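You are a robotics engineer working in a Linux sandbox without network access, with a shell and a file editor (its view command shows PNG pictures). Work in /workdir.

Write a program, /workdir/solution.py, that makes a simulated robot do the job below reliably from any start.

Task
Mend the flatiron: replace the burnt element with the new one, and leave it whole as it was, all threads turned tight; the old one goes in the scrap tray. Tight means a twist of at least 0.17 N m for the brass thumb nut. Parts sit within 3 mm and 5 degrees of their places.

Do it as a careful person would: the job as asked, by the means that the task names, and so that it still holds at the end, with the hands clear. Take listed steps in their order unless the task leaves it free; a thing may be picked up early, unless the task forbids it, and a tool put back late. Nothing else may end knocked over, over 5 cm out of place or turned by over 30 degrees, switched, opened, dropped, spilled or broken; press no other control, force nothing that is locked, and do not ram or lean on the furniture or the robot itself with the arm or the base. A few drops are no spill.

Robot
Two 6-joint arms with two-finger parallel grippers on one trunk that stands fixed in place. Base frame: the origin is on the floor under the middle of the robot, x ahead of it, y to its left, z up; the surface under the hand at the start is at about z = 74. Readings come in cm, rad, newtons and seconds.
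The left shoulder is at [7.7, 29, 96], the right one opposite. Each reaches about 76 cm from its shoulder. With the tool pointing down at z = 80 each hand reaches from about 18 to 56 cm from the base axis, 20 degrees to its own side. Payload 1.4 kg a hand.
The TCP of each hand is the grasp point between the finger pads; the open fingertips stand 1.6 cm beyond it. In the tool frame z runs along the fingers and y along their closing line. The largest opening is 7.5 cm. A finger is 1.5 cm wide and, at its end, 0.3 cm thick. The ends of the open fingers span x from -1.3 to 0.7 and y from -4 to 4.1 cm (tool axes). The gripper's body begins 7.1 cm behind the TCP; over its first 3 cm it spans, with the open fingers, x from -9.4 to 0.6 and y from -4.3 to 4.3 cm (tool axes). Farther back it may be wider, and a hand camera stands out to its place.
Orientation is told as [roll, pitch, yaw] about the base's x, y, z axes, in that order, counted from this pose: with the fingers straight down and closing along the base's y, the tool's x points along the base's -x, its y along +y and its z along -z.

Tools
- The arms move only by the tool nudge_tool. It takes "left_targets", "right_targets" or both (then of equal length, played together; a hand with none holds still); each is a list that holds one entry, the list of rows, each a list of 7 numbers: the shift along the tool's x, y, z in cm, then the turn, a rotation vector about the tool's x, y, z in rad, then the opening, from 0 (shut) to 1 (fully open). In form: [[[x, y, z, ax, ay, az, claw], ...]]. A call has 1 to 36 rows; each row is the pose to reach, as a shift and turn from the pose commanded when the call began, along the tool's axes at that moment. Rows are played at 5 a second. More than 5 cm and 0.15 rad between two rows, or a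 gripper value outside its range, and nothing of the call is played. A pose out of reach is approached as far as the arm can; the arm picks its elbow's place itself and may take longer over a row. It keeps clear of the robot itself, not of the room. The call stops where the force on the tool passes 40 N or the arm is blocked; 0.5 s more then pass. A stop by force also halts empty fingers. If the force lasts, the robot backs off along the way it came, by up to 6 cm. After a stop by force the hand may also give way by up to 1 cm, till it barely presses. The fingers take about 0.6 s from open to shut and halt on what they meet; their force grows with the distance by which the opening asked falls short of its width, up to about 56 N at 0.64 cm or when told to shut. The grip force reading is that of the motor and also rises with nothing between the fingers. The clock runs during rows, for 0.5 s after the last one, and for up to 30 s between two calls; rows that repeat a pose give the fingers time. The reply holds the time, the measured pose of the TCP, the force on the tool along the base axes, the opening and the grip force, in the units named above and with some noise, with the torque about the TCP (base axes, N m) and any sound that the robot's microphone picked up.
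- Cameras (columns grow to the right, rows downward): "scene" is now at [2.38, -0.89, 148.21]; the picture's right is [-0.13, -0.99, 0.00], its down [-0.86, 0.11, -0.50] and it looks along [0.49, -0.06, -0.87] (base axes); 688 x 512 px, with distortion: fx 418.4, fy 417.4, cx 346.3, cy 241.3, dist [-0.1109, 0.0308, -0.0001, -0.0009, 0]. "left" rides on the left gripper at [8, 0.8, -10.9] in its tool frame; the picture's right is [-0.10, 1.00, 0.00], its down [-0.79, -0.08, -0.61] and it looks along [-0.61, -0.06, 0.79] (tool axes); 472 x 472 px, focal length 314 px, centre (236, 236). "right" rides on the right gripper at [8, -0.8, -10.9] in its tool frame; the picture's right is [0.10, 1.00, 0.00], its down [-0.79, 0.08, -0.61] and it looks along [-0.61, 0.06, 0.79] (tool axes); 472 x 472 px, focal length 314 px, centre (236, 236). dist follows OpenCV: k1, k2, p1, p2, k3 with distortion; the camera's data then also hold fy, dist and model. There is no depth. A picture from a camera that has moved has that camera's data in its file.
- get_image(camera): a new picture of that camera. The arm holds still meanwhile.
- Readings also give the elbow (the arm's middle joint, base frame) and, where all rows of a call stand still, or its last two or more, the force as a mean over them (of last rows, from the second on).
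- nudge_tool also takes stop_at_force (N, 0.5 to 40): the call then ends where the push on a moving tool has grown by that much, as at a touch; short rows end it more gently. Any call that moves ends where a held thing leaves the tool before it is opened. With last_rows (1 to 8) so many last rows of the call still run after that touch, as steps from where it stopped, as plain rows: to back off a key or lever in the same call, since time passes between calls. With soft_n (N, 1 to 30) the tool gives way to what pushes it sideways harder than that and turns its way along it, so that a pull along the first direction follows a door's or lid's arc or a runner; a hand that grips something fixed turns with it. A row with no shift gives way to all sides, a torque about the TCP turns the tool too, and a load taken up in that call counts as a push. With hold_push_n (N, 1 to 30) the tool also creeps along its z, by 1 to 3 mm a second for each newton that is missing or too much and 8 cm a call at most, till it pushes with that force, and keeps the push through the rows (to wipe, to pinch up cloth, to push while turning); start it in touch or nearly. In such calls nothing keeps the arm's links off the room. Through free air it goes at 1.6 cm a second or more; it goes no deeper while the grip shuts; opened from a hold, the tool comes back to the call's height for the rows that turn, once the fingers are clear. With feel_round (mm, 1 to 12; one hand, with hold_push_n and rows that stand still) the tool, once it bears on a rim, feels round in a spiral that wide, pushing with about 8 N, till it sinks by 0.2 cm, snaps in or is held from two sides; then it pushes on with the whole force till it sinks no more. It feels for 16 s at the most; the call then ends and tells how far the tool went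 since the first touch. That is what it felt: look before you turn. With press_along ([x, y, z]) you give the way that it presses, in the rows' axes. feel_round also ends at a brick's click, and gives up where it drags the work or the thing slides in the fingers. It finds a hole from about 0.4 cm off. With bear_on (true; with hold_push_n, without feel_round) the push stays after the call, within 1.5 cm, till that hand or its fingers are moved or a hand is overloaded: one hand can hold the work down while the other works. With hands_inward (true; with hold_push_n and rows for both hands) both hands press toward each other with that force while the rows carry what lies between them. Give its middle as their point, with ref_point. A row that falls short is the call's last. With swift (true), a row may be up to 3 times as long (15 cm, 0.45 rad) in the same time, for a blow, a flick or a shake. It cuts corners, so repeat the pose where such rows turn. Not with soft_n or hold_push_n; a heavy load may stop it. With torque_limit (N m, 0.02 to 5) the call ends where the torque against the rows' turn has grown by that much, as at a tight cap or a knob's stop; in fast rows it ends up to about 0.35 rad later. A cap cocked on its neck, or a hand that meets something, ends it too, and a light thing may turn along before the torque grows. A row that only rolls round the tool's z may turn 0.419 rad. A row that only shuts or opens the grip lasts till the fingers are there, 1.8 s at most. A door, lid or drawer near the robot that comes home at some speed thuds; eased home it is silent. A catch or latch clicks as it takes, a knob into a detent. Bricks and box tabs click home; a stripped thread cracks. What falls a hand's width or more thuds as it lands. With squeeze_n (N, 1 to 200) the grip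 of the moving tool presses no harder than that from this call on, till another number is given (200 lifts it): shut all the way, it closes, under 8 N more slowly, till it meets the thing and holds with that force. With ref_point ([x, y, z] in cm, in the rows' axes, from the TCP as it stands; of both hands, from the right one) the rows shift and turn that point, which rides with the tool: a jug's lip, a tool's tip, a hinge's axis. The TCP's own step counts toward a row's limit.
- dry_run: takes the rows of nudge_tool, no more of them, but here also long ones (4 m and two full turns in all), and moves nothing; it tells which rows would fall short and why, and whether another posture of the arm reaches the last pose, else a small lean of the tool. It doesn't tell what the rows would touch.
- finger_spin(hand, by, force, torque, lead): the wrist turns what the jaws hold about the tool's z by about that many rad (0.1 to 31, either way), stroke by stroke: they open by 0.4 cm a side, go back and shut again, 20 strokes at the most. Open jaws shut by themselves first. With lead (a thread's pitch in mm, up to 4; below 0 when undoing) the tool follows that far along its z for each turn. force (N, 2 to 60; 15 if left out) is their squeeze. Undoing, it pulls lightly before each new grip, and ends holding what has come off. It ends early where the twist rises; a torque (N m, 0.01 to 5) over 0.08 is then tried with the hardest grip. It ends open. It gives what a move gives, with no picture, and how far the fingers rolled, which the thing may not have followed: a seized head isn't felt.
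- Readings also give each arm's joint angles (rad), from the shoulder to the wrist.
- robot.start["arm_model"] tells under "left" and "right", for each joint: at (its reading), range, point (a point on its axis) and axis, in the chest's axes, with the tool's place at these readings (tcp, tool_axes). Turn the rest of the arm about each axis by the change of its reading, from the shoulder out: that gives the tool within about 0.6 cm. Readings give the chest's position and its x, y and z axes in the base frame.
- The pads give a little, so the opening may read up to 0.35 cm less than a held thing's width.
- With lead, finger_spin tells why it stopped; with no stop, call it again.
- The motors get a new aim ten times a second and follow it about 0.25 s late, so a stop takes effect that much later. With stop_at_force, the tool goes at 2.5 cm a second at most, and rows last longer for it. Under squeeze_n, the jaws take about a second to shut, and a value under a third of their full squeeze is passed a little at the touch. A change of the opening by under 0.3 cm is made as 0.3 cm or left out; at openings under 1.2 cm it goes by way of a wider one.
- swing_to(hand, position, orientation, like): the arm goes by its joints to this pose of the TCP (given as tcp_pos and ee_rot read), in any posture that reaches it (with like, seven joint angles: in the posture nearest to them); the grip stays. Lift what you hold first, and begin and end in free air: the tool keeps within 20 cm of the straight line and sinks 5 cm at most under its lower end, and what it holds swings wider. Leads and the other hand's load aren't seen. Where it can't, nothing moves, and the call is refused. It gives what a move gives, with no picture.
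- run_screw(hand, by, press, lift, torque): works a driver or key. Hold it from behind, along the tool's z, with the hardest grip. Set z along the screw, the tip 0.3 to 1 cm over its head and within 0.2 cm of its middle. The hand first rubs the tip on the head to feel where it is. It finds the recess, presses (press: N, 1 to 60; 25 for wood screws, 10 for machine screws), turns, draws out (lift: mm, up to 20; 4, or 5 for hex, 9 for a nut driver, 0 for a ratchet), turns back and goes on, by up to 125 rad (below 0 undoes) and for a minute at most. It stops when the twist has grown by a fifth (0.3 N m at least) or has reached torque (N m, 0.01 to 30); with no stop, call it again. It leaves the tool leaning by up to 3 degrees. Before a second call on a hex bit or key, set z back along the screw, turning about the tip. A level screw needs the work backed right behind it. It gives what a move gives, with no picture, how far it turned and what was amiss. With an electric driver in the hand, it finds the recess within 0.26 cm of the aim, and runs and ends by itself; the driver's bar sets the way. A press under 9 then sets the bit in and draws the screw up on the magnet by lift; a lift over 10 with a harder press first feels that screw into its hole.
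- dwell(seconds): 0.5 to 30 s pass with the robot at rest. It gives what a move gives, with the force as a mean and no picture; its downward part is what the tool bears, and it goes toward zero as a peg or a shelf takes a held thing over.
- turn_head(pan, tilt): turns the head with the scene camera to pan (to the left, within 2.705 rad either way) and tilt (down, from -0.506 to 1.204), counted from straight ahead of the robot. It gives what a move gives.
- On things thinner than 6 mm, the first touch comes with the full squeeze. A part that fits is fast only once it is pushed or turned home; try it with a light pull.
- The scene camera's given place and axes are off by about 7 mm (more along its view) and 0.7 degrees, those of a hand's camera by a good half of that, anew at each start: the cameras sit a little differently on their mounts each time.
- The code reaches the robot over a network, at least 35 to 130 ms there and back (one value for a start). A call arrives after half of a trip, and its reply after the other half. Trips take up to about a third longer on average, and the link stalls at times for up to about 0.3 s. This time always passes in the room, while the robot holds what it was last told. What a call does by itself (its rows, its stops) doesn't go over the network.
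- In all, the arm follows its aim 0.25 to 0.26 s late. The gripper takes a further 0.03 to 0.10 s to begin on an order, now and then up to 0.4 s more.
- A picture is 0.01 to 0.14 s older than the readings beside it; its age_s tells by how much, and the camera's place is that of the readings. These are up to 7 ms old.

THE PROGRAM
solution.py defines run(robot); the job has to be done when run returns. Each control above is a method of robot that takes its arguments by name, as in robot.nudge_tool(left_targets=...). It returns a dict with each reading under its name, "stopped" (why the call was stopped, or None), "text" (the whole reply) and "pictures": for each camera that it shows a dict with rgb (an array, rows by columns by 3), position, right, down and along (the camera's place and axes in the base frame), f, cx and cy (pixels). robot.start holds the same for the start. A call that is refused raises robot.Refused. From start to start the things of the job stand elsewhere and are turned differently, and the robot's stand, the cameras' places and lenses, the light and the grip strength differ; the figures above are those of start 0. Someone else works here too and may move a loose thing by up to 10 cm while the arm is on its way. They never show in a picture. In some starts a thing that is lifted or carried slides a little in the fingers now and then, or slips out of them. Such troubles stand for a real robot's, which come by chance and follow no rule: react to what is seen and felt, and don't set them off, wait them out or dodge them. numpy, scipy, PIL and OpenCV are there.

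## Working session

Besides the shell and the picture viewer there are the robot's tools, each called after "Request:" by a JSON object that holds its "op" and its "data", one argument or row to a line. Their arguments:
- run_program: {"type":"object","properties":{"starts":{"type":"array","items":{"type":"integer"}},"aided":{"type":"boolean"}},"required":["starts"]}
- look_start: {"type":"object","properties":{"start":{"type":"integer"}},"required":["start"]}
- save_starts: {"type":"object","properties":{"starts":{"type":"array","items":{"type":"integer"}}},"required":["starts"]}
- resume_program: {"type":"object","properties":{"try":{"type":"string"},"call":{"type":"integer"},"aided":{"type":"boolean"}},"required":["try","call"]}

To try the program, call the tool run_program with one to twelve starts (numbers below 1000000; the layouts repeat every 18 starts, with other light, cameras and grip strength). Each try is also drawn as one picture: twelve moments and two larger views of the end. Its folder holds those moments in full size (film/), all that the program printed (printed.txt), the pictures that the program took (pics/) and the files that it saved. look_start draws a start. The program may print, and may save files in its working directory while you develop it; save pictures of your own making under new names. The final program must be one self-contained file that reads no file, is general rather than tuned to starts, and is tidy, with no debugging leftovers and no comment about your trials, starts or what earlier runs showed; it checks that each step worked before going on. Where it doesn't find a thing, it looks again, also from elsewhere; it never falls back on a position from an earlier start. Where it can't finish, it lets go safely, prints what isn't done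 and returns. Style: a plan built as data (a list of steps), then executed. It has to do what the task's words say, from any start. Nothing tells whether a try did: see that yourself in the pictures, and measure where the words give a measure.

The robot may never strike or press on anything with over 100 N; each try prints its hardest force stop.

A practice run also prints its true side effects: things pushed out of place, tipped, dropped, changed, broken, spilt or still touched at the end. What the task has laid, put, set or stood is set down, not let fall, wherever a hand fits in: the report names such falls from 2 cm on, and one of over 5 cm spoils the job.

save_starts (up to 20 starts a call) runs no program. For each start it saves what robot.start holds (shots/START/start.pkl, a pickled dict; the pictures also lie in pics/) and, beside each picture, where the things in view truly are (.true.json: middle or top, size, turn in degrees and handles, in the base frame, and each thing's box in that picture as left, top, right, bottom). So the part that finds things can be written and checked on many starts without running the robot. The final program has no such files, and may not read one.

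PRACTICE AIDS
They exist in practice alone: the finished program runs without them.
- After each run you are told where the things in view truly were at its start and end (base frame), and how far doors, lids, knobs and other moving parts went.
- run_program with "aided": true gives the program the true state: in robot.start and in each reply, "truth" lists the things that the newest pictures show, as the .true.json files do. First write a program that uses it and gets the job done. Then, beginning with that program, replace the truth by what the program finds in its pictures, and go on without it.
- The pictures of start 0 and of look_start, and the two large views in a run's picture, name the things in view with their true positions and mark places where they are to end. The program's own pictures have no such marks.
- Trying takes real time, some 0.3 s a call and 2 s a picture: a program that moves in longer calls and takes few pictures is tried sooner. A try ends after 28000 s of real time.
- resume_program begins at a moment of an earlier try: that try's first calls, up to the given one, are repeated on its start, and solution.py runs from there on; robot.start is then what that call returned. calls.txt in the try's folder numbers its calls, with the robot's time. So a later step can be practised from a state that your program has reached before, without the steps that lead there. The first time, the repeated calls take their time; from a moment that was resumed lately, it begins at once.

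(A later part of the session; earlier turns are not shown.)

```bash
cd /workdir; cat dev/src/00_head.py dev/src/10_geometry.py dev/src/20_shapes.py dev/src/25_parts.py
```

```text
"""Mend the flatiron: strip it, swap the burnt element for the new one and build it up again.

Lengths are in cm, angles in rad. A pose is a 4 x 4 matrix; a step between two poses is a shift
and a rotation vector. The frame of every part of the iron has x toward the tip and its origin
in the part's underside.
"""
import collections
import functools
import itertools

import cv2
import numpy as np
from scipy.optimize import least_squares
from scipy.spatial.transform import Rotation


class Trouble(Exception):
    """A step did not work."""


# ---------------------------------------------------------------------------------- geometry

def vec(*values):
    return np.array(values, float)


def unit(v):
    return v / (np.linalg.norm(v, axis=-1, keepdims=True) + 1e-12)


def wrap(angle):
    return (angle + np.pi) % (2 * np.pi) - np.pi


def pose(position=(0, 0, 0), turn=(0, 0, 0)):
    position, turn = np.broadcast_arrays(np.array(position, float), np.array(turn, float))
    T = np.tile(np.eye(4), position.shape[:-1] + (1, 1))
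    T[..., :3, :3] = Rotation.from_rotvec(turn.reshape(-1, 3).copy()).as_matrix().reshape(turn.shape + (3,))
    T[..., :3, 3] = position
    return T


def flat(x=0., y=0., z=0., yaw=0.):
    x, y, z, yaw = np.broadcast_arrays(x, y, z, yaw)
    return pose(np.stack([x, y, z], -1), np.stack([0 * yaw, 0 * yaw, yaw], -1))


def inverse(T):
    return np.linalg.inv(T)


def apply(T, points):
    return np.asarray(points, float) @ np.swapaxes(T[..., :3, :3], -1, -2) + T[..., None, :3, 3]


def point(T, x=0., y=0., z=0.):
    return T[..., :3, :] @ vec(x, y, z, 1)


def yaw_of(T):
    return np.arctan2(T[..., 1, 0], T[..., 0, 0])


def tilt_of(T):
    return np.arccos(np.clip(T[2, 2], -1, 1))


def level(T, z):
    """The upright pose at height z that has the place and the heading of T."""
    return flat(T[0, 3], T[1, 3], z, yaw_of(T))


def raised(T, dz):
    return flat(z=dz) @ T


def step_between(A, B):
    return np.r_[B[:3, 3] - A[:3, 3], Rotation.from_matrix(B[:3, :3] @ A[:3, :3].T).as_rotvec()]


def stepped(T, step):
    """T shifted along the base axes and turned about its own origin."""
    result = pose(turn=step[3:]) @ T
    result[:3, 3] = T[:3, 3] + step[:3]
    return result


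def line(A, B, stride):
    """Poses on the straight way from A, left out, to B."""
    step = step_between(A, B)
    count = int(max(np.linalg.norm(step[:3]) / stride, np.linalg.norm(step[3:]) / 0.12)) + 1
    return [stepped(A, step * (k + 1) / count) for k in range(count)]


def apart(A, B):
    return np.linalg.norm(A[..., :2, 3] - B[..., :2, 3], axis=-1)


def downward(x, y, z, yaw=0., pitch=0., roll=0.):
    """A tool pose with the fingers down; at zero yaw the hand's camera is on the -x side."""
    return flat(x, y, z, yaw) @ pose(turn=(0, pitch, 0)) @ pose(turn=(roll, 0, 0)) @ np.diag([-1., 1, -1, 1])


# ------------------------------------------------------------------------------------ shapes

def disc(x, y, radius):
    angles = np.arange(20) * np.pi / 10
    return np.c_[x + radius * np.cos(angles), y + radius * np.sin(angles)]


def slab(x, y, length, width, corner=0.):
    """A rectangle with rounded corners."""
    arc = np.linspace(0, np.pi / 2, 6) if corner else vec(0)
    return np.vstack([
        vec(x + sx * (length / 2 - corner), y + sy * (width / 2 - corner))
        + corner * np.c_[np.cos(arc + k * np.pi / 2), np.sin(arc + k * np.pi / 2)]
        for k, (sx, sy) in enumerate([(1, 1), (-1, 1), (-1, -1), (1, -1)])])


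def boat(stations, half_widths):
    side = np.c_[stations, half_widths]
    return np.vstack([side * [1, -1], side[::-1]])


class Prism:
    """A convex upright prism; without height it is a mark or the mouth of a hole.

    Its `edges` are those that show in a picture: the far and the near rim of the top,
    the foot, and the upright sides. `shade` is the look of its top.
    """

    def __init__(self, outline, bottom, top, edges="far near foot sides", shade=None):
        self.outline, self.bottom, self.top, self.edges, self.shade = outline, bottom, top, edges, shade
        sides = np.roll(outline, -1, 0) - outline
        lengths = np.linalg.norm(sides, axis=1)
        self.normals = unit(sides)[:, ::-1] * [1, -1]
        self.limits = (self.normals * outline).sum(1)
        count = int(np.clip(lengths.sum() / 0.35, 14, 200))
        along = (np.arange(count) + 0.5) * lengths.sum() / count
        self.side = np.searchsorted(np.cumsum(lengths), along)
        self.tangents = np.c_[unit(sides)[self.side], np.zeros(count)]
        rest = along - (np.cumsum(lengths) - lengths)[self.side]
        self.rim = outline[self.side] + rest[:, None] * self.tangents[:, :2]

    def outside(self, points):
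        """How far points lie outside the outline."""
        return (points[..., :2] @ self.normals.T - self.limits).max(-1)

    def contour(self, eye):
        """Points of the edges that face an eye or stand out against the background, with tangents."""
        ahead = self.normals @ eye[:2] - self.limits
        height = self.top - self.bottom
        rim = np.c_[self.rim, np.full(len(self.rim), self.top)]
        wall = ahead[self.side] * height / ((eye - rim) ** 2).sum(1)
        top = np.where(wall > 0, "near" in self.edges, "far" in self.edges)
        foot = (wall > 0.008) & ("foot" in self.edges)
        points, tangents = [rim[top], rim[foot] - [0, 0, height]], [self.tangents[top], self.tangents[foot]]
        if "sides" in self.edges:
            heights = np.arange(self.bottom + 0.2, self.top - 0.1, 0.3)
            for corner in self.outline[(ahead > 0) != np.roll(ahead > 0, 1)]:
                points.append(np.c_[np.tile(corner, (len(heights), 1)), heights])
                tangents.append(np.tile([0., 0, 1], (len(heights), 1)))
        return np.vstack(points), np.vstack(tangents)

    def hides(self, points, eye):
        normals = np.vstack([np.c_[self.normals, np.zeros(len(self.normals))], [0, 0, 1], [0, 0, -1]])
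        room = np.r_[self.limits, self.top, -self.bottom] - 0.02 - points @ normals.T
        rate = (eye - points) @ normals.T + 1e-9
        enter = np.where(rate < 0, room / rate, 0).max(1)
        return enter < np.where(rate > 0, room / rate, 1).min(1)

    def moved(self, T, shown=True):
        outline = self.outline @ T[:2, :2].T + T[:2, 3]
        return Prism(outline, self.bottom + T[2, 3], self.top + T[2, 3], *([self.edges, self.shade] if shown else [""]))

    def corners(self):
        return np.array([(x, y, z) for x, y in self.outline for z in (self.bottom, self.top)])

    def face(self):
        """Points spread over the top."""
        middle, rim = self.rim.mean(0), self.rim[::len(self.rim) // 10]
        spots = np.vstack([middle + share * (rim - middle) for share in (0.5, 0.8)])
        return np.c_[spots, np.full(len(spots), self.top)]


class Wire:
    """A chain of straight edges that hides nothing."""

    def __init__(self, corners):
        legs = [np.linspace(a, b, 5 + int(np.linalg.norm(b - a) / 0.2))[1:-1] for a, b in zip(corners, corners[1:])]
        self.points = np.vstack(legs)
        self.tangents = unit(np.vstack([np.gradient(leg, axis=0) for leg in legs]))

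    def contour(self, eye):
        return self.points, self.tangents

    def hides(self, points, eye):
        return np.zeros(len(points), bool)


def hidden(shape, points, eye):
    return np.any([prism.hides(points, eye) for prism in shape], axis=0)


def contour(shape, eye):
    """The edge points of a list of prisms that an eye can see, and their tangents."""
    points, tangents = (np.vstack(column) for column in zip(*(prism.contour(eye) for prism in shape)))
    seen = ~hidden(shape, points, eye)
    return points[seen], tangents[seen]


# ------------------------------------------------------------------------------------- parts

FRONT_STUD, REAR_STUD, SHAFT, BLOCK = 3.7, -5.7, -1.0, -8.2
STUDS, STUD_TOP, THREAD, PITCH = (FRONT_STUD, REAR_STUD), 12.0, 0.6, 0.1


def stud_holes(z, radius=0.38):
    return [Prism(disc(x, 0, radius), z, z) for x in STUDS]


def element_shape(shade, edges="far foot"):
    sheet = boat((-9.48, -7.59, -4.48, -1.21, 2.01, 4.96, 7.42, 9.13), (4.17, 4.46, 4.56, 4.36, 3.73, 2.66, 1.29, 0.02))
    return [Prism(sheet, 0, 0.3, edges, shade), Prism(slab(BLOCK, 0, 1.67, 3.3, 0.2), 0.3, 1.75, "far near"),
            *(Prism(disc(BLOCK, y, 0.33), 1.75, 1.95, "far near") for y in (-0.9, 0.9)), *stud_holes(0.3, 0.35)]


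SOLE = boat((-10.21, -7.7, -4.39, -1.18, 2.06, 4.99, 7.75, 10.2), (4.81, 5.23, 5.32, 5.11, 4.48, 3.45, 1.95, 0.06))
PLATE = boat((-7.0, -4.48, -1.2, 1.98, 4.95, 7.45, 8.96), (4.39, 4.49, 4.28, 3.68, 2.57, 1.18, 0.02))
COVER = boat((-10.23, -9.99, -7.59, -4.45, -1.2, 2.09, 4.99, 7.76, 10.14),
             (4.6, 4.87, 5.24, 5.33, 5.13, 4.49, 3.45, 1.99, 0.15))
NUT = [Prism(disc(0, 0, 1.16), 1.45, 1.62, "far near", "brass"), Prism(disc(0, 0, 0.33), 1.62, 1.62),
       Prism(disc(0, 0, 1.2), 0.48, 1.45, "foot"), Prism(disc(0, 0, 0.8), 0, 0.48, "")]
SHAPES = {
    "board": [Prism(slab(0, 0, 82, 32), -0.9, 0, "far near", "wood")],
    "tray": [Prism(slab(0, 0, 21.5, 12.5, 0.75), 0, 2.8, "far foot", "red")],
    "soleplate": [Prism(SOLE, 0, 0.8, "far near", "grey"),
                  *(Prism(disc(x, 0, 0.29), 0.8, 11.9, "sides") for x in STUDS),
                  *(Prism(disc(x, 0, 0.2), 11.9, STUD_TOP, "far near") for x in STUDS)],
    "burnt element": element_shape("dull"),
    "new element": element_shape("grey"),
    "plate": [Prism(PLATE, 0, 0.8, "far foot", "grey"), Prism(slab(SHAFT, 0, 3.55, 3.55), 0.8, 1.6, "foot"),
              Prism(slab(SHAFT, 0, 2.8, 2.8), 1.6, 2.2, ""), Prism(disc(SHAFT, 0, 1.0), 2.2, 2.5, "", "brass"),
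              Prism(disc(SHAFT, 0, 0.38), 2.5, 5.1, ""), *stud_holes(0.8)],
    "cover": [Prism(COVER, 0, 3.41, "far near", "grey"), Prism(slab(-1.07, 0, 12.96, 4.6, 1.5), 3.41, 4.6, "far near"),
              *stud_holes(4.6), Prism(disc(SHAFT, 0, 0.55), 4.6, 4.6)],
    "knob": [Prism(disc(0, 0, 1.98), 0.07, 1.19, "far foot", "red"), Prism(disc(0, 0, 0.46), 1.19, 1.19)],
    "handle": [Prism(slab(-1.25, 0, 13.48, 2.56, 1.27), 3.38, 4.94, "far foot", "dark"),
               *(Prism(disc(x, 0, 1.13), 0, 3.38, "foot sides") for x in STUDS), *stud_holes(5.2, 0.59)],
    "front nut": NUT,
    "rear nut": NUT,
}
SEATS = {"burnt element": flat(z=0.8), "new element": flat(z=0.8), "plate": flat(z=1.1), "cover": flat(z=0.8),
         "knob": flat(SHAFT, z=5.4), "handle": flat(z=5.4),
         "front nut": flat(FRONT_STUD, z=10.6), "rear nut": flat(REAR_STUD, z=10.6)}

# How far above its seat a part meets the studs or the shaft, and its weight in N.
ENTRY = {"burnt element": 11.2, "new element": 11.2, "plate": 10.9, "cover": 8.0, "knob": 0.8, "handle": 6.6,
         "front nut": 1.4, "rear nut": 1.4}
WEIGHT = {"soleplate": 5., "burnt element": 0.5, "new element": 0.5, "plate": 4., "cover": 1.8, "knob": 0.1,
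          "handle": 0.7, "front nut": 0.2, "rear nut": 0.2}

# The room that a loose thing takes up; that of the board is the leaflet behind it.
ROUGH = boat((-10.2, 2, 10.2), (5.3, 5.0, 0.7))
BULK = {
    "robot": [Prism(slab(-10, 0, 50, 90), 0, 90), Prism(slab(-12.5, 0, 50, 74), 90, 200)],
    "board": [Prism(slab(0, 27 + 0.58 * low, 42, 21), 0, high)
              for low, high in itertools.pairwise((0, 3, 7, 10, 14, 18, 27))],
    "sticks": [Prism(slab(-2.3, 0, 12, 10), 0, 0.8)],
    "tray": SHAPES["tray"],
    "soleplate": [Prism(ROUGH, 0, 4.6), Prism(slab(-1.2, 0, 13.6, 4), 4.6, 12.6)],
    "burnt element": [Prism(ROUGH * 0.92, 0, 2)],
    "new element": [Prism(ROUGH * 0.92, 0, 2)],
    "plate": [Prism(ROUGH * [1.02, 0.9], -0.3, 2), Prism(slab(SHAFT, 0, 4, 4), 2, 5.1)],
    "cover": [Prism(ROUGH, 0, 4.6)],
    "knob": [Prism(slab(0, 0, 4.5, 4.5), 0, 1.3)],
    "handle": [Prism(slab(-1.25, 0, 13.5, 4.5), 0, 5.2)],
    "front nut": [Prism(slab(0, 0, 3.5, 3.5), 0, 1.6)],
    "rear nut": [Prism(slab(0, 0, 3.5, 3.5), 0, 1.6)],
}
FLOOR, STICK_HEIGHT, TRAY_FLOOR = 74.9, 0.8, 0.35


class Hold(collections.namedtuple("Hold", "spot yaw pitch width opening")):
    """A way to grip a part: where the pads touch, how the hand is turned, and the fingers' gaps."""

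    @property
    def tool(self):
        return downward(*self.spot, self.yaw, self.pitch) @ pose((0, 0, -1.0))


# The first hold of a part is the one that keeps the hand clear of the studs.
ACROSS, ALONG = np.pi, np.pi / 2
ELEMENT_HOLDS = [Hold((BLOCK, 0, 1.25), ACROSS, 0.1, 3.3, 5.0), Hold((BLOCK, 0, 1.25), ALONG, 0, 1.67, 3.4)]
NUT_HOLDS = [Hold((0, 0, 1.15), yaw, 0, 2.4, 3.8) for yaw in (ALONG, ACROSS)]
HOLDS = {
    "soleplate": [Hold((SHAFT, 0, 9.5), ACROSS, 0, 2.56, 4.4)],
    "burnt element": ELEMENT_HOLDS,
    "new element": ELEMENT_HOLDS,
    "plate": [Hold((SHAFT, 0.1, 1.6), ALONG, 0.17, 3.58, 5.0), Hold((SHAFT, 0, 1.6), ACROSS, 0, 3.58, 5.2)],
    "cover": [Hold((SHAFT, 0, 4.3), ACROSS, 0, 4.5, 6.2)],
    "knob": [Hold((0, 0, 0.9), yaw, 0, 3.9, 5.6) for yaw in (ACROSS, ALONG)],
    "handle": [Hold((SHAFT, 0, 4.1), ACROSS, 0, 2.56, 4.2)],
    "front nut": NUT_HOLDS,
    "rear nut": NUT_HOLDS,
}
WEDGE = Hold((-5, 0.1, 1.7), ALONG, 0.17, 6.0, 2.6)
```

```bash
cd /workdir; cat dev/src/30_vision.py dev/src/40_arm.py
```

```text
# ------------------------------------------------------------------------------------ vision

class Picture:
    """A camera's picture with the camera's pose; `free` marks what the gripper doesn't hide."""

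    def __init__(self, data, eye=None):
        self.rgb = cv2.GaussianBlur(np.asarray(data["rgb"], np.float32), (0, 0), 0.6)
        self.focal = vec(data["f"], data.get("fy", data["f"]))
        self.centre = vec(data["cx"], data["cy"]) - 0.5
        self.dist = data.get("dist", np.zeros(5))
        self.given = self.given_pose(data)
        self.eye = self.given if eye is None else eye
        self.free = np.pad(np.ones(np.array(self.rgb.shape[:2]) - 6, np.uint8), 3)

    @staticmethod
    def given_pose(data):
        axes = np.array([data["right"], data["down"], data["along"]]).T
        return pose(data["position"], Rotation.from_matrix(axes).as_rotvec())

    def project(self, points):
        local = (points - self.eye[:3, 3]) @ self.eye[:3, :3]
        x, y = np.moveaxis(local[..., :2] / np.maximum(local[..., 2:], 0.5), -1, 0)
        k1, k2, p1, p2, k3 = self.dist
        r2 = np.minimum(x * x + y * y, 2)
        radial = 1 + r2 * (k1 + r2 * (k2 + r2 * k3))
        bent = [x * radial + 2 * p1 * x * y + p2 * (r2 + 2 * x * x),
                y * radial + 2 * p2 * x * y + p1 * (r2 + 2 * y * y)]
        return np.stack(bent, -1) * self.focal + self.centre

    def blank(self, points):
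        """Leave out the part of the picture that the hull of these points covers."""
        hull = cv2.convexHull(self.project(points).round().astype(np.int32))
        cv2.fillConvexPoly(self.free, hull, 0)
        cv2.polylines(self.free, [hull], True, 0, 5)

    def sample(self, pixels, image=None):
        grid = np.array(pixels, np.float32, ndmin=3)
        values = cv2.remap(self.rgb if image is None else image, grid, None, cv2.INTER_LINEAR,
                           borderMode=cv2.BORDER_REPLICATE)
        return values if np.ndim(pixels) == 3 else values[0]

    def shows(self, points):
        return self.sample(self.project(points), self.free) > 0

    def nearest_edges(self, points, tangents, reach):
        """Seek an edge across each tangent: its pixel, its normal and its clearness from 0 to 1."""
        pixels = self.project(points)
        along = unit(self.project(points + 0.01 * tangents) - pixels)
        across = along[:, ::-1] * [1, -1]
        offsets = np.arange(-np.ceil(reach) - 1.5, np.ceil(reach) + 1.6, 0.5)
        line = pixels[:, None] + offsets[:, None] * across[:, None]
        colour = sum(self.sample(line + k * along[:, None]) for k in (-1, 0, 1)) / 3
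        slope = np.linalg.norm(colour[:, 2:] - colour[:, :-2], axis=2)
        contrast = (slope / (colour[:, 1:-1].mean(2) + 40))[:, 1:-1]
        before, here, after = slope[:, :-2], slope[:, 1:-1], slope[:, 2:]
        offsets = offsets[2:-2]
        merit = ((here >= before) & (here > after)) * contrast / (contrast + 0.3)
        best = np.arange(len(points)), np.argmax(merit * np.exp(-(offsets / reach) ** 2), axis=1)
        finer = 0.25 * (after - before)[best] / np.maximum((2 * here - before - after)[best], 1e-6)
        clear = (merit[best] > 0) * np.clip((contrast[best] - 0.025) / 0.06, 0, 1)
        return pixels + (offsets[best[1]] + np.clip(finer, -0.5, 0.5))[:, None] * across, across, clear


def shade_map(rgb, shade, usual):
    """How well colours suit a shade, from 0 to 1; `usual` is the picture's middle brightness."""
    bright = rgb.max(-1) / usual
    vivid = (rgb.max(-1) - rgb.min(-1)) / (rgb.max(-1) + 8)
    red = (0.6 - (rgb[..., 1] + 5) / (rgb[..., 0] + 5)) / 0.1
    terms = {"red": [red], "brass": [(vivid - 0.55) / 0.12, 1.5 - red], "grey": [(0.36 - vivid) / 0.1],
             "dark": [(0.6 - bright) / 0.2], "dull": [(0.9 - bright) / 0.2, 1 - red],
             "wood": [(vivid - 0.25) / 0.1, 1 - red, (bright - 0.6) / 0.3]}[shade]
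    return np.clip(np.min(terms, axis=0), 0, 1)


def plan_view(picture, middle, half, cell):
    """A level plane as seen from above: its colours, and its edges as complex numbers at twice their angle."""
    x, y = np.meshgrid(*[np.arange(-half, half + 1) * cell] * 2)
    points = middle + np.stack([x, y, 0 * x], -1)
    pixels_per_cell = picture.focal[0] * cell / np.linalg.norm(middle - picture.eye[:3, 3])
    rgb = picture.sample(picture.project(points), cv2.GaussianBlur(picture.rgb, (0, 0), 0.45 * pixels_per_cell))
    free = cv2.erode(picture.shows(points).astype(np.uint8), np.ones((3, 3), np.uint8))
    slope = (cv2.Sobel(rgb, -1, 1, 0) + 1j * cv2.Sobel(rgb, -1, 0, 1)) / 4
    edges = (slope ** 2).sum(-1) / (rgb.mean(-1) + 40) ** 2
    return rgb, (free * edges / (np.abs(edges) + 0.02)).astype(np.complex64), free


def search(shape, guess, picture, radius, turn):
    """The likeliest poses of a shape within a radius and a turn of a guess, with scores up to 1."""
    size = max(np.linalg.norm(prism.outline, axis=1).max() for prism in shape)
    cell = max(size / 45, 0.08, np.linalg.norm(guess[:3, 3] - picture.eye[:3, 3]) / picture.focal[0])
    shifts, margin = int(radius / cell) + 1, int(size / cell) + 2
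    view = functools.cache(lambda z: plan_view(picture, guess[:3, 3] + [0, 0, z], shifts + margin, cell))
    usual = np.median(picture.rgb.max(-1)[picture.free > 0])
    shades = functools.cache(lambda z, shade: shade_map(view(z)[0], shade, usual) * view(z)[2])

    def window(image, spot):
        column, row = np.round(spot[:2] / cell).astype(int) + margin
        return image[row:row + 2 * shifts + 1, column:column + 2 * shifts + 1]

    found = []
    for yaw in yaw_of(guess) + np.linspace(-turn, turn, 2 * int(np.ceil(turn * size / cell / 1.5)) + 1):
        eye, turned = point(inverse(flat(*guess[:3, 3], yaw)) @ picture.eye), flat(yaw=yaw)
        points, tangents = contour(shape, eye)
        chosen = np.flatnonzero(tangents[:, 2] == 0)[::1 + len(points) // 130]
        outline = sum(window(view(spot[2])[1], spot) * -complex(x, -y) ** 2
                      for spot, (x, y, _) in zip(apply(turned, points[chosen]), apply(turned, tangents[chosen])))
        faces = [window(shades(prism.top, prism.shade), spot) for prism in shape if prism.shade
                 for spot in apply(turned, prism.face()[~hidden(shape, prism.face(), eye)])]
        score = 0.7 * outline.real / len(chosen) + 0.3 * sum(faces) / max(len(faces), 1)
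        for _ in range(3):
            row, column = np.unravel_index(score.argmax(), score.shape)
            place = guess[:3, 3] + cell * vec(column - shifts, row - shifts, 0)
            found.append((score[row, column], flat(*place, yaw)))
            score[max(row - 4, 0):row + 5, max(column - 4, 0):column + 5] = -1
    best = []
    for score, T in sorted(found, key=lambda entry: -entry[0]):
        if all(np.linalg.norm(step_between(T, other) * np.repeat([1, size], 3)) > 4 * cell for _, other in best):
            best.append((score, T))
        if len(best) == 3:
            break
    return best


def fit(shape, guess, pictures, spread, reaches=(6, 4, 3, 2, 2, 1.5), start=None):
    """Draw a shape onto the edges in pictures; `spread` is how far each freedom may be off the guess.

    Gives the pose, the share of the edge points in view that lie on an edge, and the share in view.
    """
    T = guess if start is None else start
    prior = 1 / np.array(spread, float) ** 2
    for reach in reaches:
        slopes, misses, clear, in_view = [], [], [], []
        for picture in pictures:
            points, tangents = contour(shape, point(inverse(T) @ picture.eye))
            shown = picture.shows(apply(T, points))
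            in_view.extend(shown)
            if shown.any():
                points, tangents = points[shown], tangents[shown]
                edges, across, clearness = picture.nearest_edges(apply(T, points), tangents @ T[:3, :3].T, reach)
                moved = picture.project(apply(T @ pose(*np.split(1e-4 * np.eye(7, 6), 2, axis=1)), points))
                miss = ((edges - moved) * across).sum(-1)
                slopes.append((miss[6] - miss[:6]).T / 1e-4)
                misses.append(miss[6])
                clear.append(clearness)
        if not misses:
            return T, 0., 0.
        J, miss, clear = np.vstack(slopes), np.concatenate(misses), np.concatenate(clear)
        off, step = step_between(np.eye(4), inverse(guess) @ T), np.zeros(6)
        for scale in (0.6, 0.4, 0.3):
            weight = clear / (1 + ((miss - J @ step) / (scale * reach)) ** 2)
            step = np.linalg.solve(J.T * weight @ J + np.diag(prior), J.T @ (weight * miss) - prior * off)
        T = T @ pose(step[:3], step[3:])
    return T, np.mean(clear * (np.abs(miss - J @ step) < 1.2)), np.mean(in_view)



# -------------------------------------------------------------------------------------- arms

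SHOULDER, UPPER_ARM, FOREARM, WRIST = 2.0, 26.4, 25.22, 7.4
LINKS = [((0, 0, 0), 2), ((SHOULDER, 0, 0), 1), ((0, 0, UPPER_ARM), 1),
         ((0, 0, FOREARM), 1), ((0, 0, WRIST), 0), ((0, 0, 0), 2)]
HAND = pose((4.4, 0, 16.63))
JOINT_LOW, JOINT_HIGH = vec(-1.5, -0.7, 0.2, -1.27, -1.5, -2.03), vec(1.5, 2.0, 2.7, 1.75, 1.5, 2.03)
SWING_PLAY, PITCH_FLEX, LEAN_FLEX = 0.0022, 0.012, 0.011
STIFFNESS = vec(8000, 8000, 8000, 2000, 1000, 1000)
MOST_LAG = vec(1.2, 1.2, 1.5, 0.06, 0.06, 0.06)
FULL_GAP = 7.5
FINGER = np.array([(0.843, 2.246, -5.365), (0.719, 0.691, -1.319), (0.65, 0.241, 1.498), (0.558, 0, 1.526),
                   (-0.518, 0, 1.577), (-1.67, 0, 0.16), (-2.834, 0.06, -1.162), (-8, 0, -7), (0.85, 2.3, -7)])


def fingers(gap):
    """The corners of both fingers as the hand's camera sees them, in the tool's frame."""
    return [(FINGER + [0, gap / 2, 0]) * [1, side, 1] for side in (-1, 1)]


def hand_hull(gap):
    """Points on the outside of the hand, in the tool's frame."""
    finger = [(0, 0.3, 1.6), (0.7, 0.8, -1.5), (-3, 0.3, -1.2), (0.8, 2.3, -5), (-5.5, 0.3, -4)]
    return np.array([(x, side * (gap / 2 + y), z) for x, y, z in finger for side in (-1, 1)]
                    + [(x, y, -6.8) for x in (-9.4, -6, -2.6, 0.8) for y in (-5.5, -2, 2, 5.5)]
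                    + [(x, y, -8.8) for x in (4, 7, 10) for y in (-3, 0, 3)]
                    + [(0, 0, 1.6), (-9.4, -4, -24), (-9.4, 4, -24)])


class Arm:
    """One arm. `pose` is where its tool is and `aim` where it is told to be, both corrected by
    the offsets of the joints; `command` is the aim as the robot itself reckons it. `grasp` is
    the pose of the `held` thing in the tool's frame, `load` its weight and `origin` where it lay."""

    def __init__(self, robot, name):
        self.robot, self.name = robot, name
        self.side = 1 if name == "left" else -1
        self.base = pose(vec(*robot.start["arm_model"][name]["point"][0][:2], 0) + robot.start["chest position"])
        self.frame, self.offsets, self.heading = np.eye(4), np.zeros(6), 0.
        self.take_readings(robot.start)
        self.command, self.aim, self.opening = self.reading, self.pose, self.gap
        self.held, self.hold, self.grasp, self.origin, self.load = None, None, None, None, 0.
        self.rest = downward(27, 42 * self.side, 100, 0.5 * self.side, -0.17)
        self.given_mount = inverse(self.reading) @ Picture.given_pose(robot.start["pictures"][name])
        self.mount = self.given_mount

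    def shift(self, T):
        """Correct the place at which the whole arm is taken to stand."""
        self.frame, self.base, self.command = T @ np.array([self.frame, self.base, self.command])
        self.take_readings(self.reply)
        self.aim = self.pose

    def forward(self, joints):
        T = self.base
        for (shift, axis), angle in zip(LINKS, np.moveaxis(joints, -1, 0)):
            T = T @ pose(shift, np.multiply.outer(angle, np.eye(3)[axis]))
        return T @ HAND

    def joints(self, tool):
        T = inverse(self.base) @ tool @ inverse(HAND)
        swing = np.arctan2(T[..., 1, 3], T[..., 0, 3])
        T = flat(yaw=-swing) @ T
        pitch = np.arctan2(T[..., 0, 2], T[..., 2, 2]) % (2 * np.pi)
        out, up = T[..., 0, 3] - SHOULDER - WRIST * np.sin(pitch), T[..., 2, 3] - WRIST * np.cos(pitch)
        elbow = np.arccos(np.clip((out ** 2 + up ** 2 - UPPER_ARM ** 2 - FOREARM ** 2)
                                  / (2 * UPPER_ARM * FOREARM), -1, 1))
        shoulder = np.arctan2(out, up) - np.arctan2(FOREARM * np.sin(elbow), UPPER_ARM + FOREARM * np.cos(elbow))
        return np.stack([swing, shoulder, elbow, pitch - shoulder - elbow,
                         -np.arcsin(np.clip(T[..., 1, 2], -1, 1)), np.arctan2(T[..., 1, 0], T[..., 1, 1])], -1)

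    def bend(self, joints):
        """How far the links are off their motors: the offsets, and the hand's weight on the wrist."""
        return (self.offsets + np.multiply.outer(np.sin(joints[..., 1:4].sum(-1)), PITCH_FLEX * np.eye(6)[3])
                - np.multiply.outer(np.sin(joints[..., 4]), LEAN_FLEX * np.eye(6)[4]))

    def motors(self, tool):
        joints = self.joints(tool)
        return joints - self.bend(joints - self.offsets)

    def leeway(self, tool):
        """Roughly how far the tool could go on from a pose; below zero it is out of reach."""
        motors = self.motors(tool)
        stretch = (UPPER_ARM + FOREARM) * (np.cos(JOINT_LOW[2] / 2) - np.cos(motors[..., 2] / 2))
        return np.minimum(stretch, 12 * np.minimum(motors - JOINT_LOW, JOINT_HIGH - motors).min(-1))

    def corrected(self, reading):
        """The true pose for a reading. The first joint has play and trails its motor."""
        joints = self.joints(reading)
        joints[0] = self.heading = np.clip(self.heading, joints[0] - SWING_PLAY, joints[0] + SWING_PLAY)
        return self.forward(joints + self.bend(joints))

    def sag(self, motors):
        """How far each newton in the hand turns the joints."""
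        heights = self.forward(motors[:, None] + 1e-3 * np.eye(7, 6))[..., 2, 3]
        return (heights[:, :6] - heights[:, 6:]) / 1e-3 / STIFFNESS

    def take_readings(self, reply):
        self.reading = self.frame @ downward(*reply[self.name + "_tcp_pos"], *reply[self.name + "_ee_rot"][::-1])
        self.pose = self.corrected(self.reading)
        self.gap = reply[self.name + "_finger_gap"]
        self.twist = reply[self.name + "_wrist_torque"][2]
        self.reply = reply

    def reset_aim(self):
        """In free air, tell the robot outright to stay where it is, so that its command is known."""
        position, orientation, joints = (list(self.reply[f"{self.name}_{key}"])
                                         for key in ("tcp_pos", "ee_rot", "joint angles"))
        self.command, self.aim = self.reading, self.pose
        self.take_readings(self.robot.swing_to(hand=self.name, position=position, orientation=orientation, like=joints))

    def follow(self, aims, load=None, **options):
        """Play these aims, one a row, and meanwhile take up or give off a load."""
        motors = self.motors(np.array(aims))
        loads = np.linspace(self.load, self.load if load is None else load, len(aims) + 1)[1:]
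        commands = self.forward(np.clip(motors + loads[:, None] * self.sag(motors), JOINT_LOW, JOINT_HIGH))
        self.load = loads[-1]
        for first in range(0, len(commands), 36):
            batch = commands[first:first + 36]
            rows = [[*step_between(np.eye(4), inverse(self.command) @ T).tolist(), min(self.opening / FULL_GAP, 1.)]
                    for T in batch]
            reply = self.robot.nudge_tool(**{self.name + "_targets": [rows]}, **options)
            self.take_readings(reply)
            self.command, self.aim = batch[-1], aims[first + len(batch) - 1]
            if reply["stopped"]:
                self.command, self.aim = self.reading, self.pose
                raise Trouble(f"the {self.name} arm was stopped: {reply['stopped']}")

    def swing(self, poses, pace=4.):
        """Go through poses by the joints, starting and ending gently."""
        corners = self.joints(np.array([self.aim, *poses]))
        joints = np.vstack([np.linspace(a, b, 6) for a, b in zip(corners, corners[1:])])
        steps = np.array([step_between(A, B) for A, B in itertools.pairwise(self.forward(joints))])
        sizes = np.maximum(np.linalg.norm(steps[:, :3], axis=1) / pace, np.linalg.norm(steps[:, 3:], axis=1) / 0.13)
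        clock = np.r_[0, np.cumsum(sizes + 1e-6)]
        rows = np.linspace(-0.6, clock[-1] + 0.6, int(clock[-1] + 1.2) + 2)[1:]
        self.follow(self.forward(np.array([np.interp(rows, clock, angles) for angles in joints.T]).T))

    def steer(self, target, gain=1., pace=1.):
        """One straight move to a target, aimed beyond it by as much as the tool now trails."""
        goal = stepped(self.pose, gain * step_between(self.pose, target))
        lag = np.clip(step_between(self.pose, self.aim), -MOST_LAG, MOST_LAG)
        self.follow(line(self.aim, stepped(goal, lag), pace))

    @property
    def pressure(self):
        """How far the aim lies below the tool; each cm is about 7 N."""
        return self.pose[2, 3] - self.aim[2, 3]

    def miss(self, target):
        return np.linalg.norm(step_between(self.pose, target) * [1, 1, 1, 8, 8, 8])

    def glide(self, goal, tolerance=0.15):
        """Go straight to a goal in short moves, then close in on it."""
        for waypoint in line(self.pose, goal, 2.5):
            self.steer(waypoint)
            if self.miss(waypoint) > 1.8:
                raise Trouble(f"the {self.name} hand is held up")
        for attempt in range(6):
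            if self.miss(goal) < tolerance * (1 + attempt / 5):
                return
            self.steer(goal, 0.7)
        if self.miss(goal) > tolerance + 0.45:
            raise Trouble(f"the {self.name} hand doesn't get to its place")

    def jiggle(self, reach, bearing, rounds=4):
        """Ease off what the tool rests on, then come down again while rocking to and fro."""
        rows = np.arange(4 * rounds + 1)
        across = reach * np.sin(rows * np.pi / 2) * np.exp(1j * (bearing + 0.3 * rows))
        steps = np.c_[across.real, across.imag, np.linspace(0.25, -0.5, len(rows)), 0 * rows, 0 * rows,
                      0.05 * reach * np.sin(rows * 3 * np.pi / 8)]
        self.follow([*(stepped(self.pose, step) for step in steps), raised(self.pose, -0.8)])

    def set_fingers(self, opening, squeeze=200):
        self.opening = opening
        self.follow([self.aim], squeeze_n=squeeze)

    def wrist(self, tools):
        """Points on the motor that stands out ahead of the wrist."""
        middle, along = point(tools, *-point(HAND)), tools[..., :3, 2]
        across = unit(np.cross([0, 0, 1], middle - point(self.base)))
        return np.stack([middle + 10 * np.cross(along, across) + 3.5 * rim for rim in (along, across, -across)], -2)

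    def hull(self, tools):
        """Points on the wrist, the hand and what it holds, for each of these poses."""
        points = [hand_hull(max(self.gap, self.opening))]
        if self.held:
            points.append(apply(self.grasp, footprint(self.held)))
        return np.concatenate([self.wrist(tools), apply(tools, np.vstack(points))], -2)

    def photograph(self):
        data = self.robot.get_image(camera=self.name)["pictures"][self.name]
        self.pose = self.corrected(self.frame @ Picture.given_pose(data) @ inverse(self.given_mount))
        return self.develop(data)

    def develop(self, data):
        picture = Picture(data, self.mount)
        for finger in fingers(self.gap):
            picture.blank(finger[1:7])
            picture.blank(finger[[0, 1, 6, 7, 8]])
        picture.blank(np.array([(0.8, y, z) for y in (-7, 7) for z in (-5.6, -10)]))
        picture.tool, picture.eye = self.pose, self.pose @ self.mount
        return picture
```

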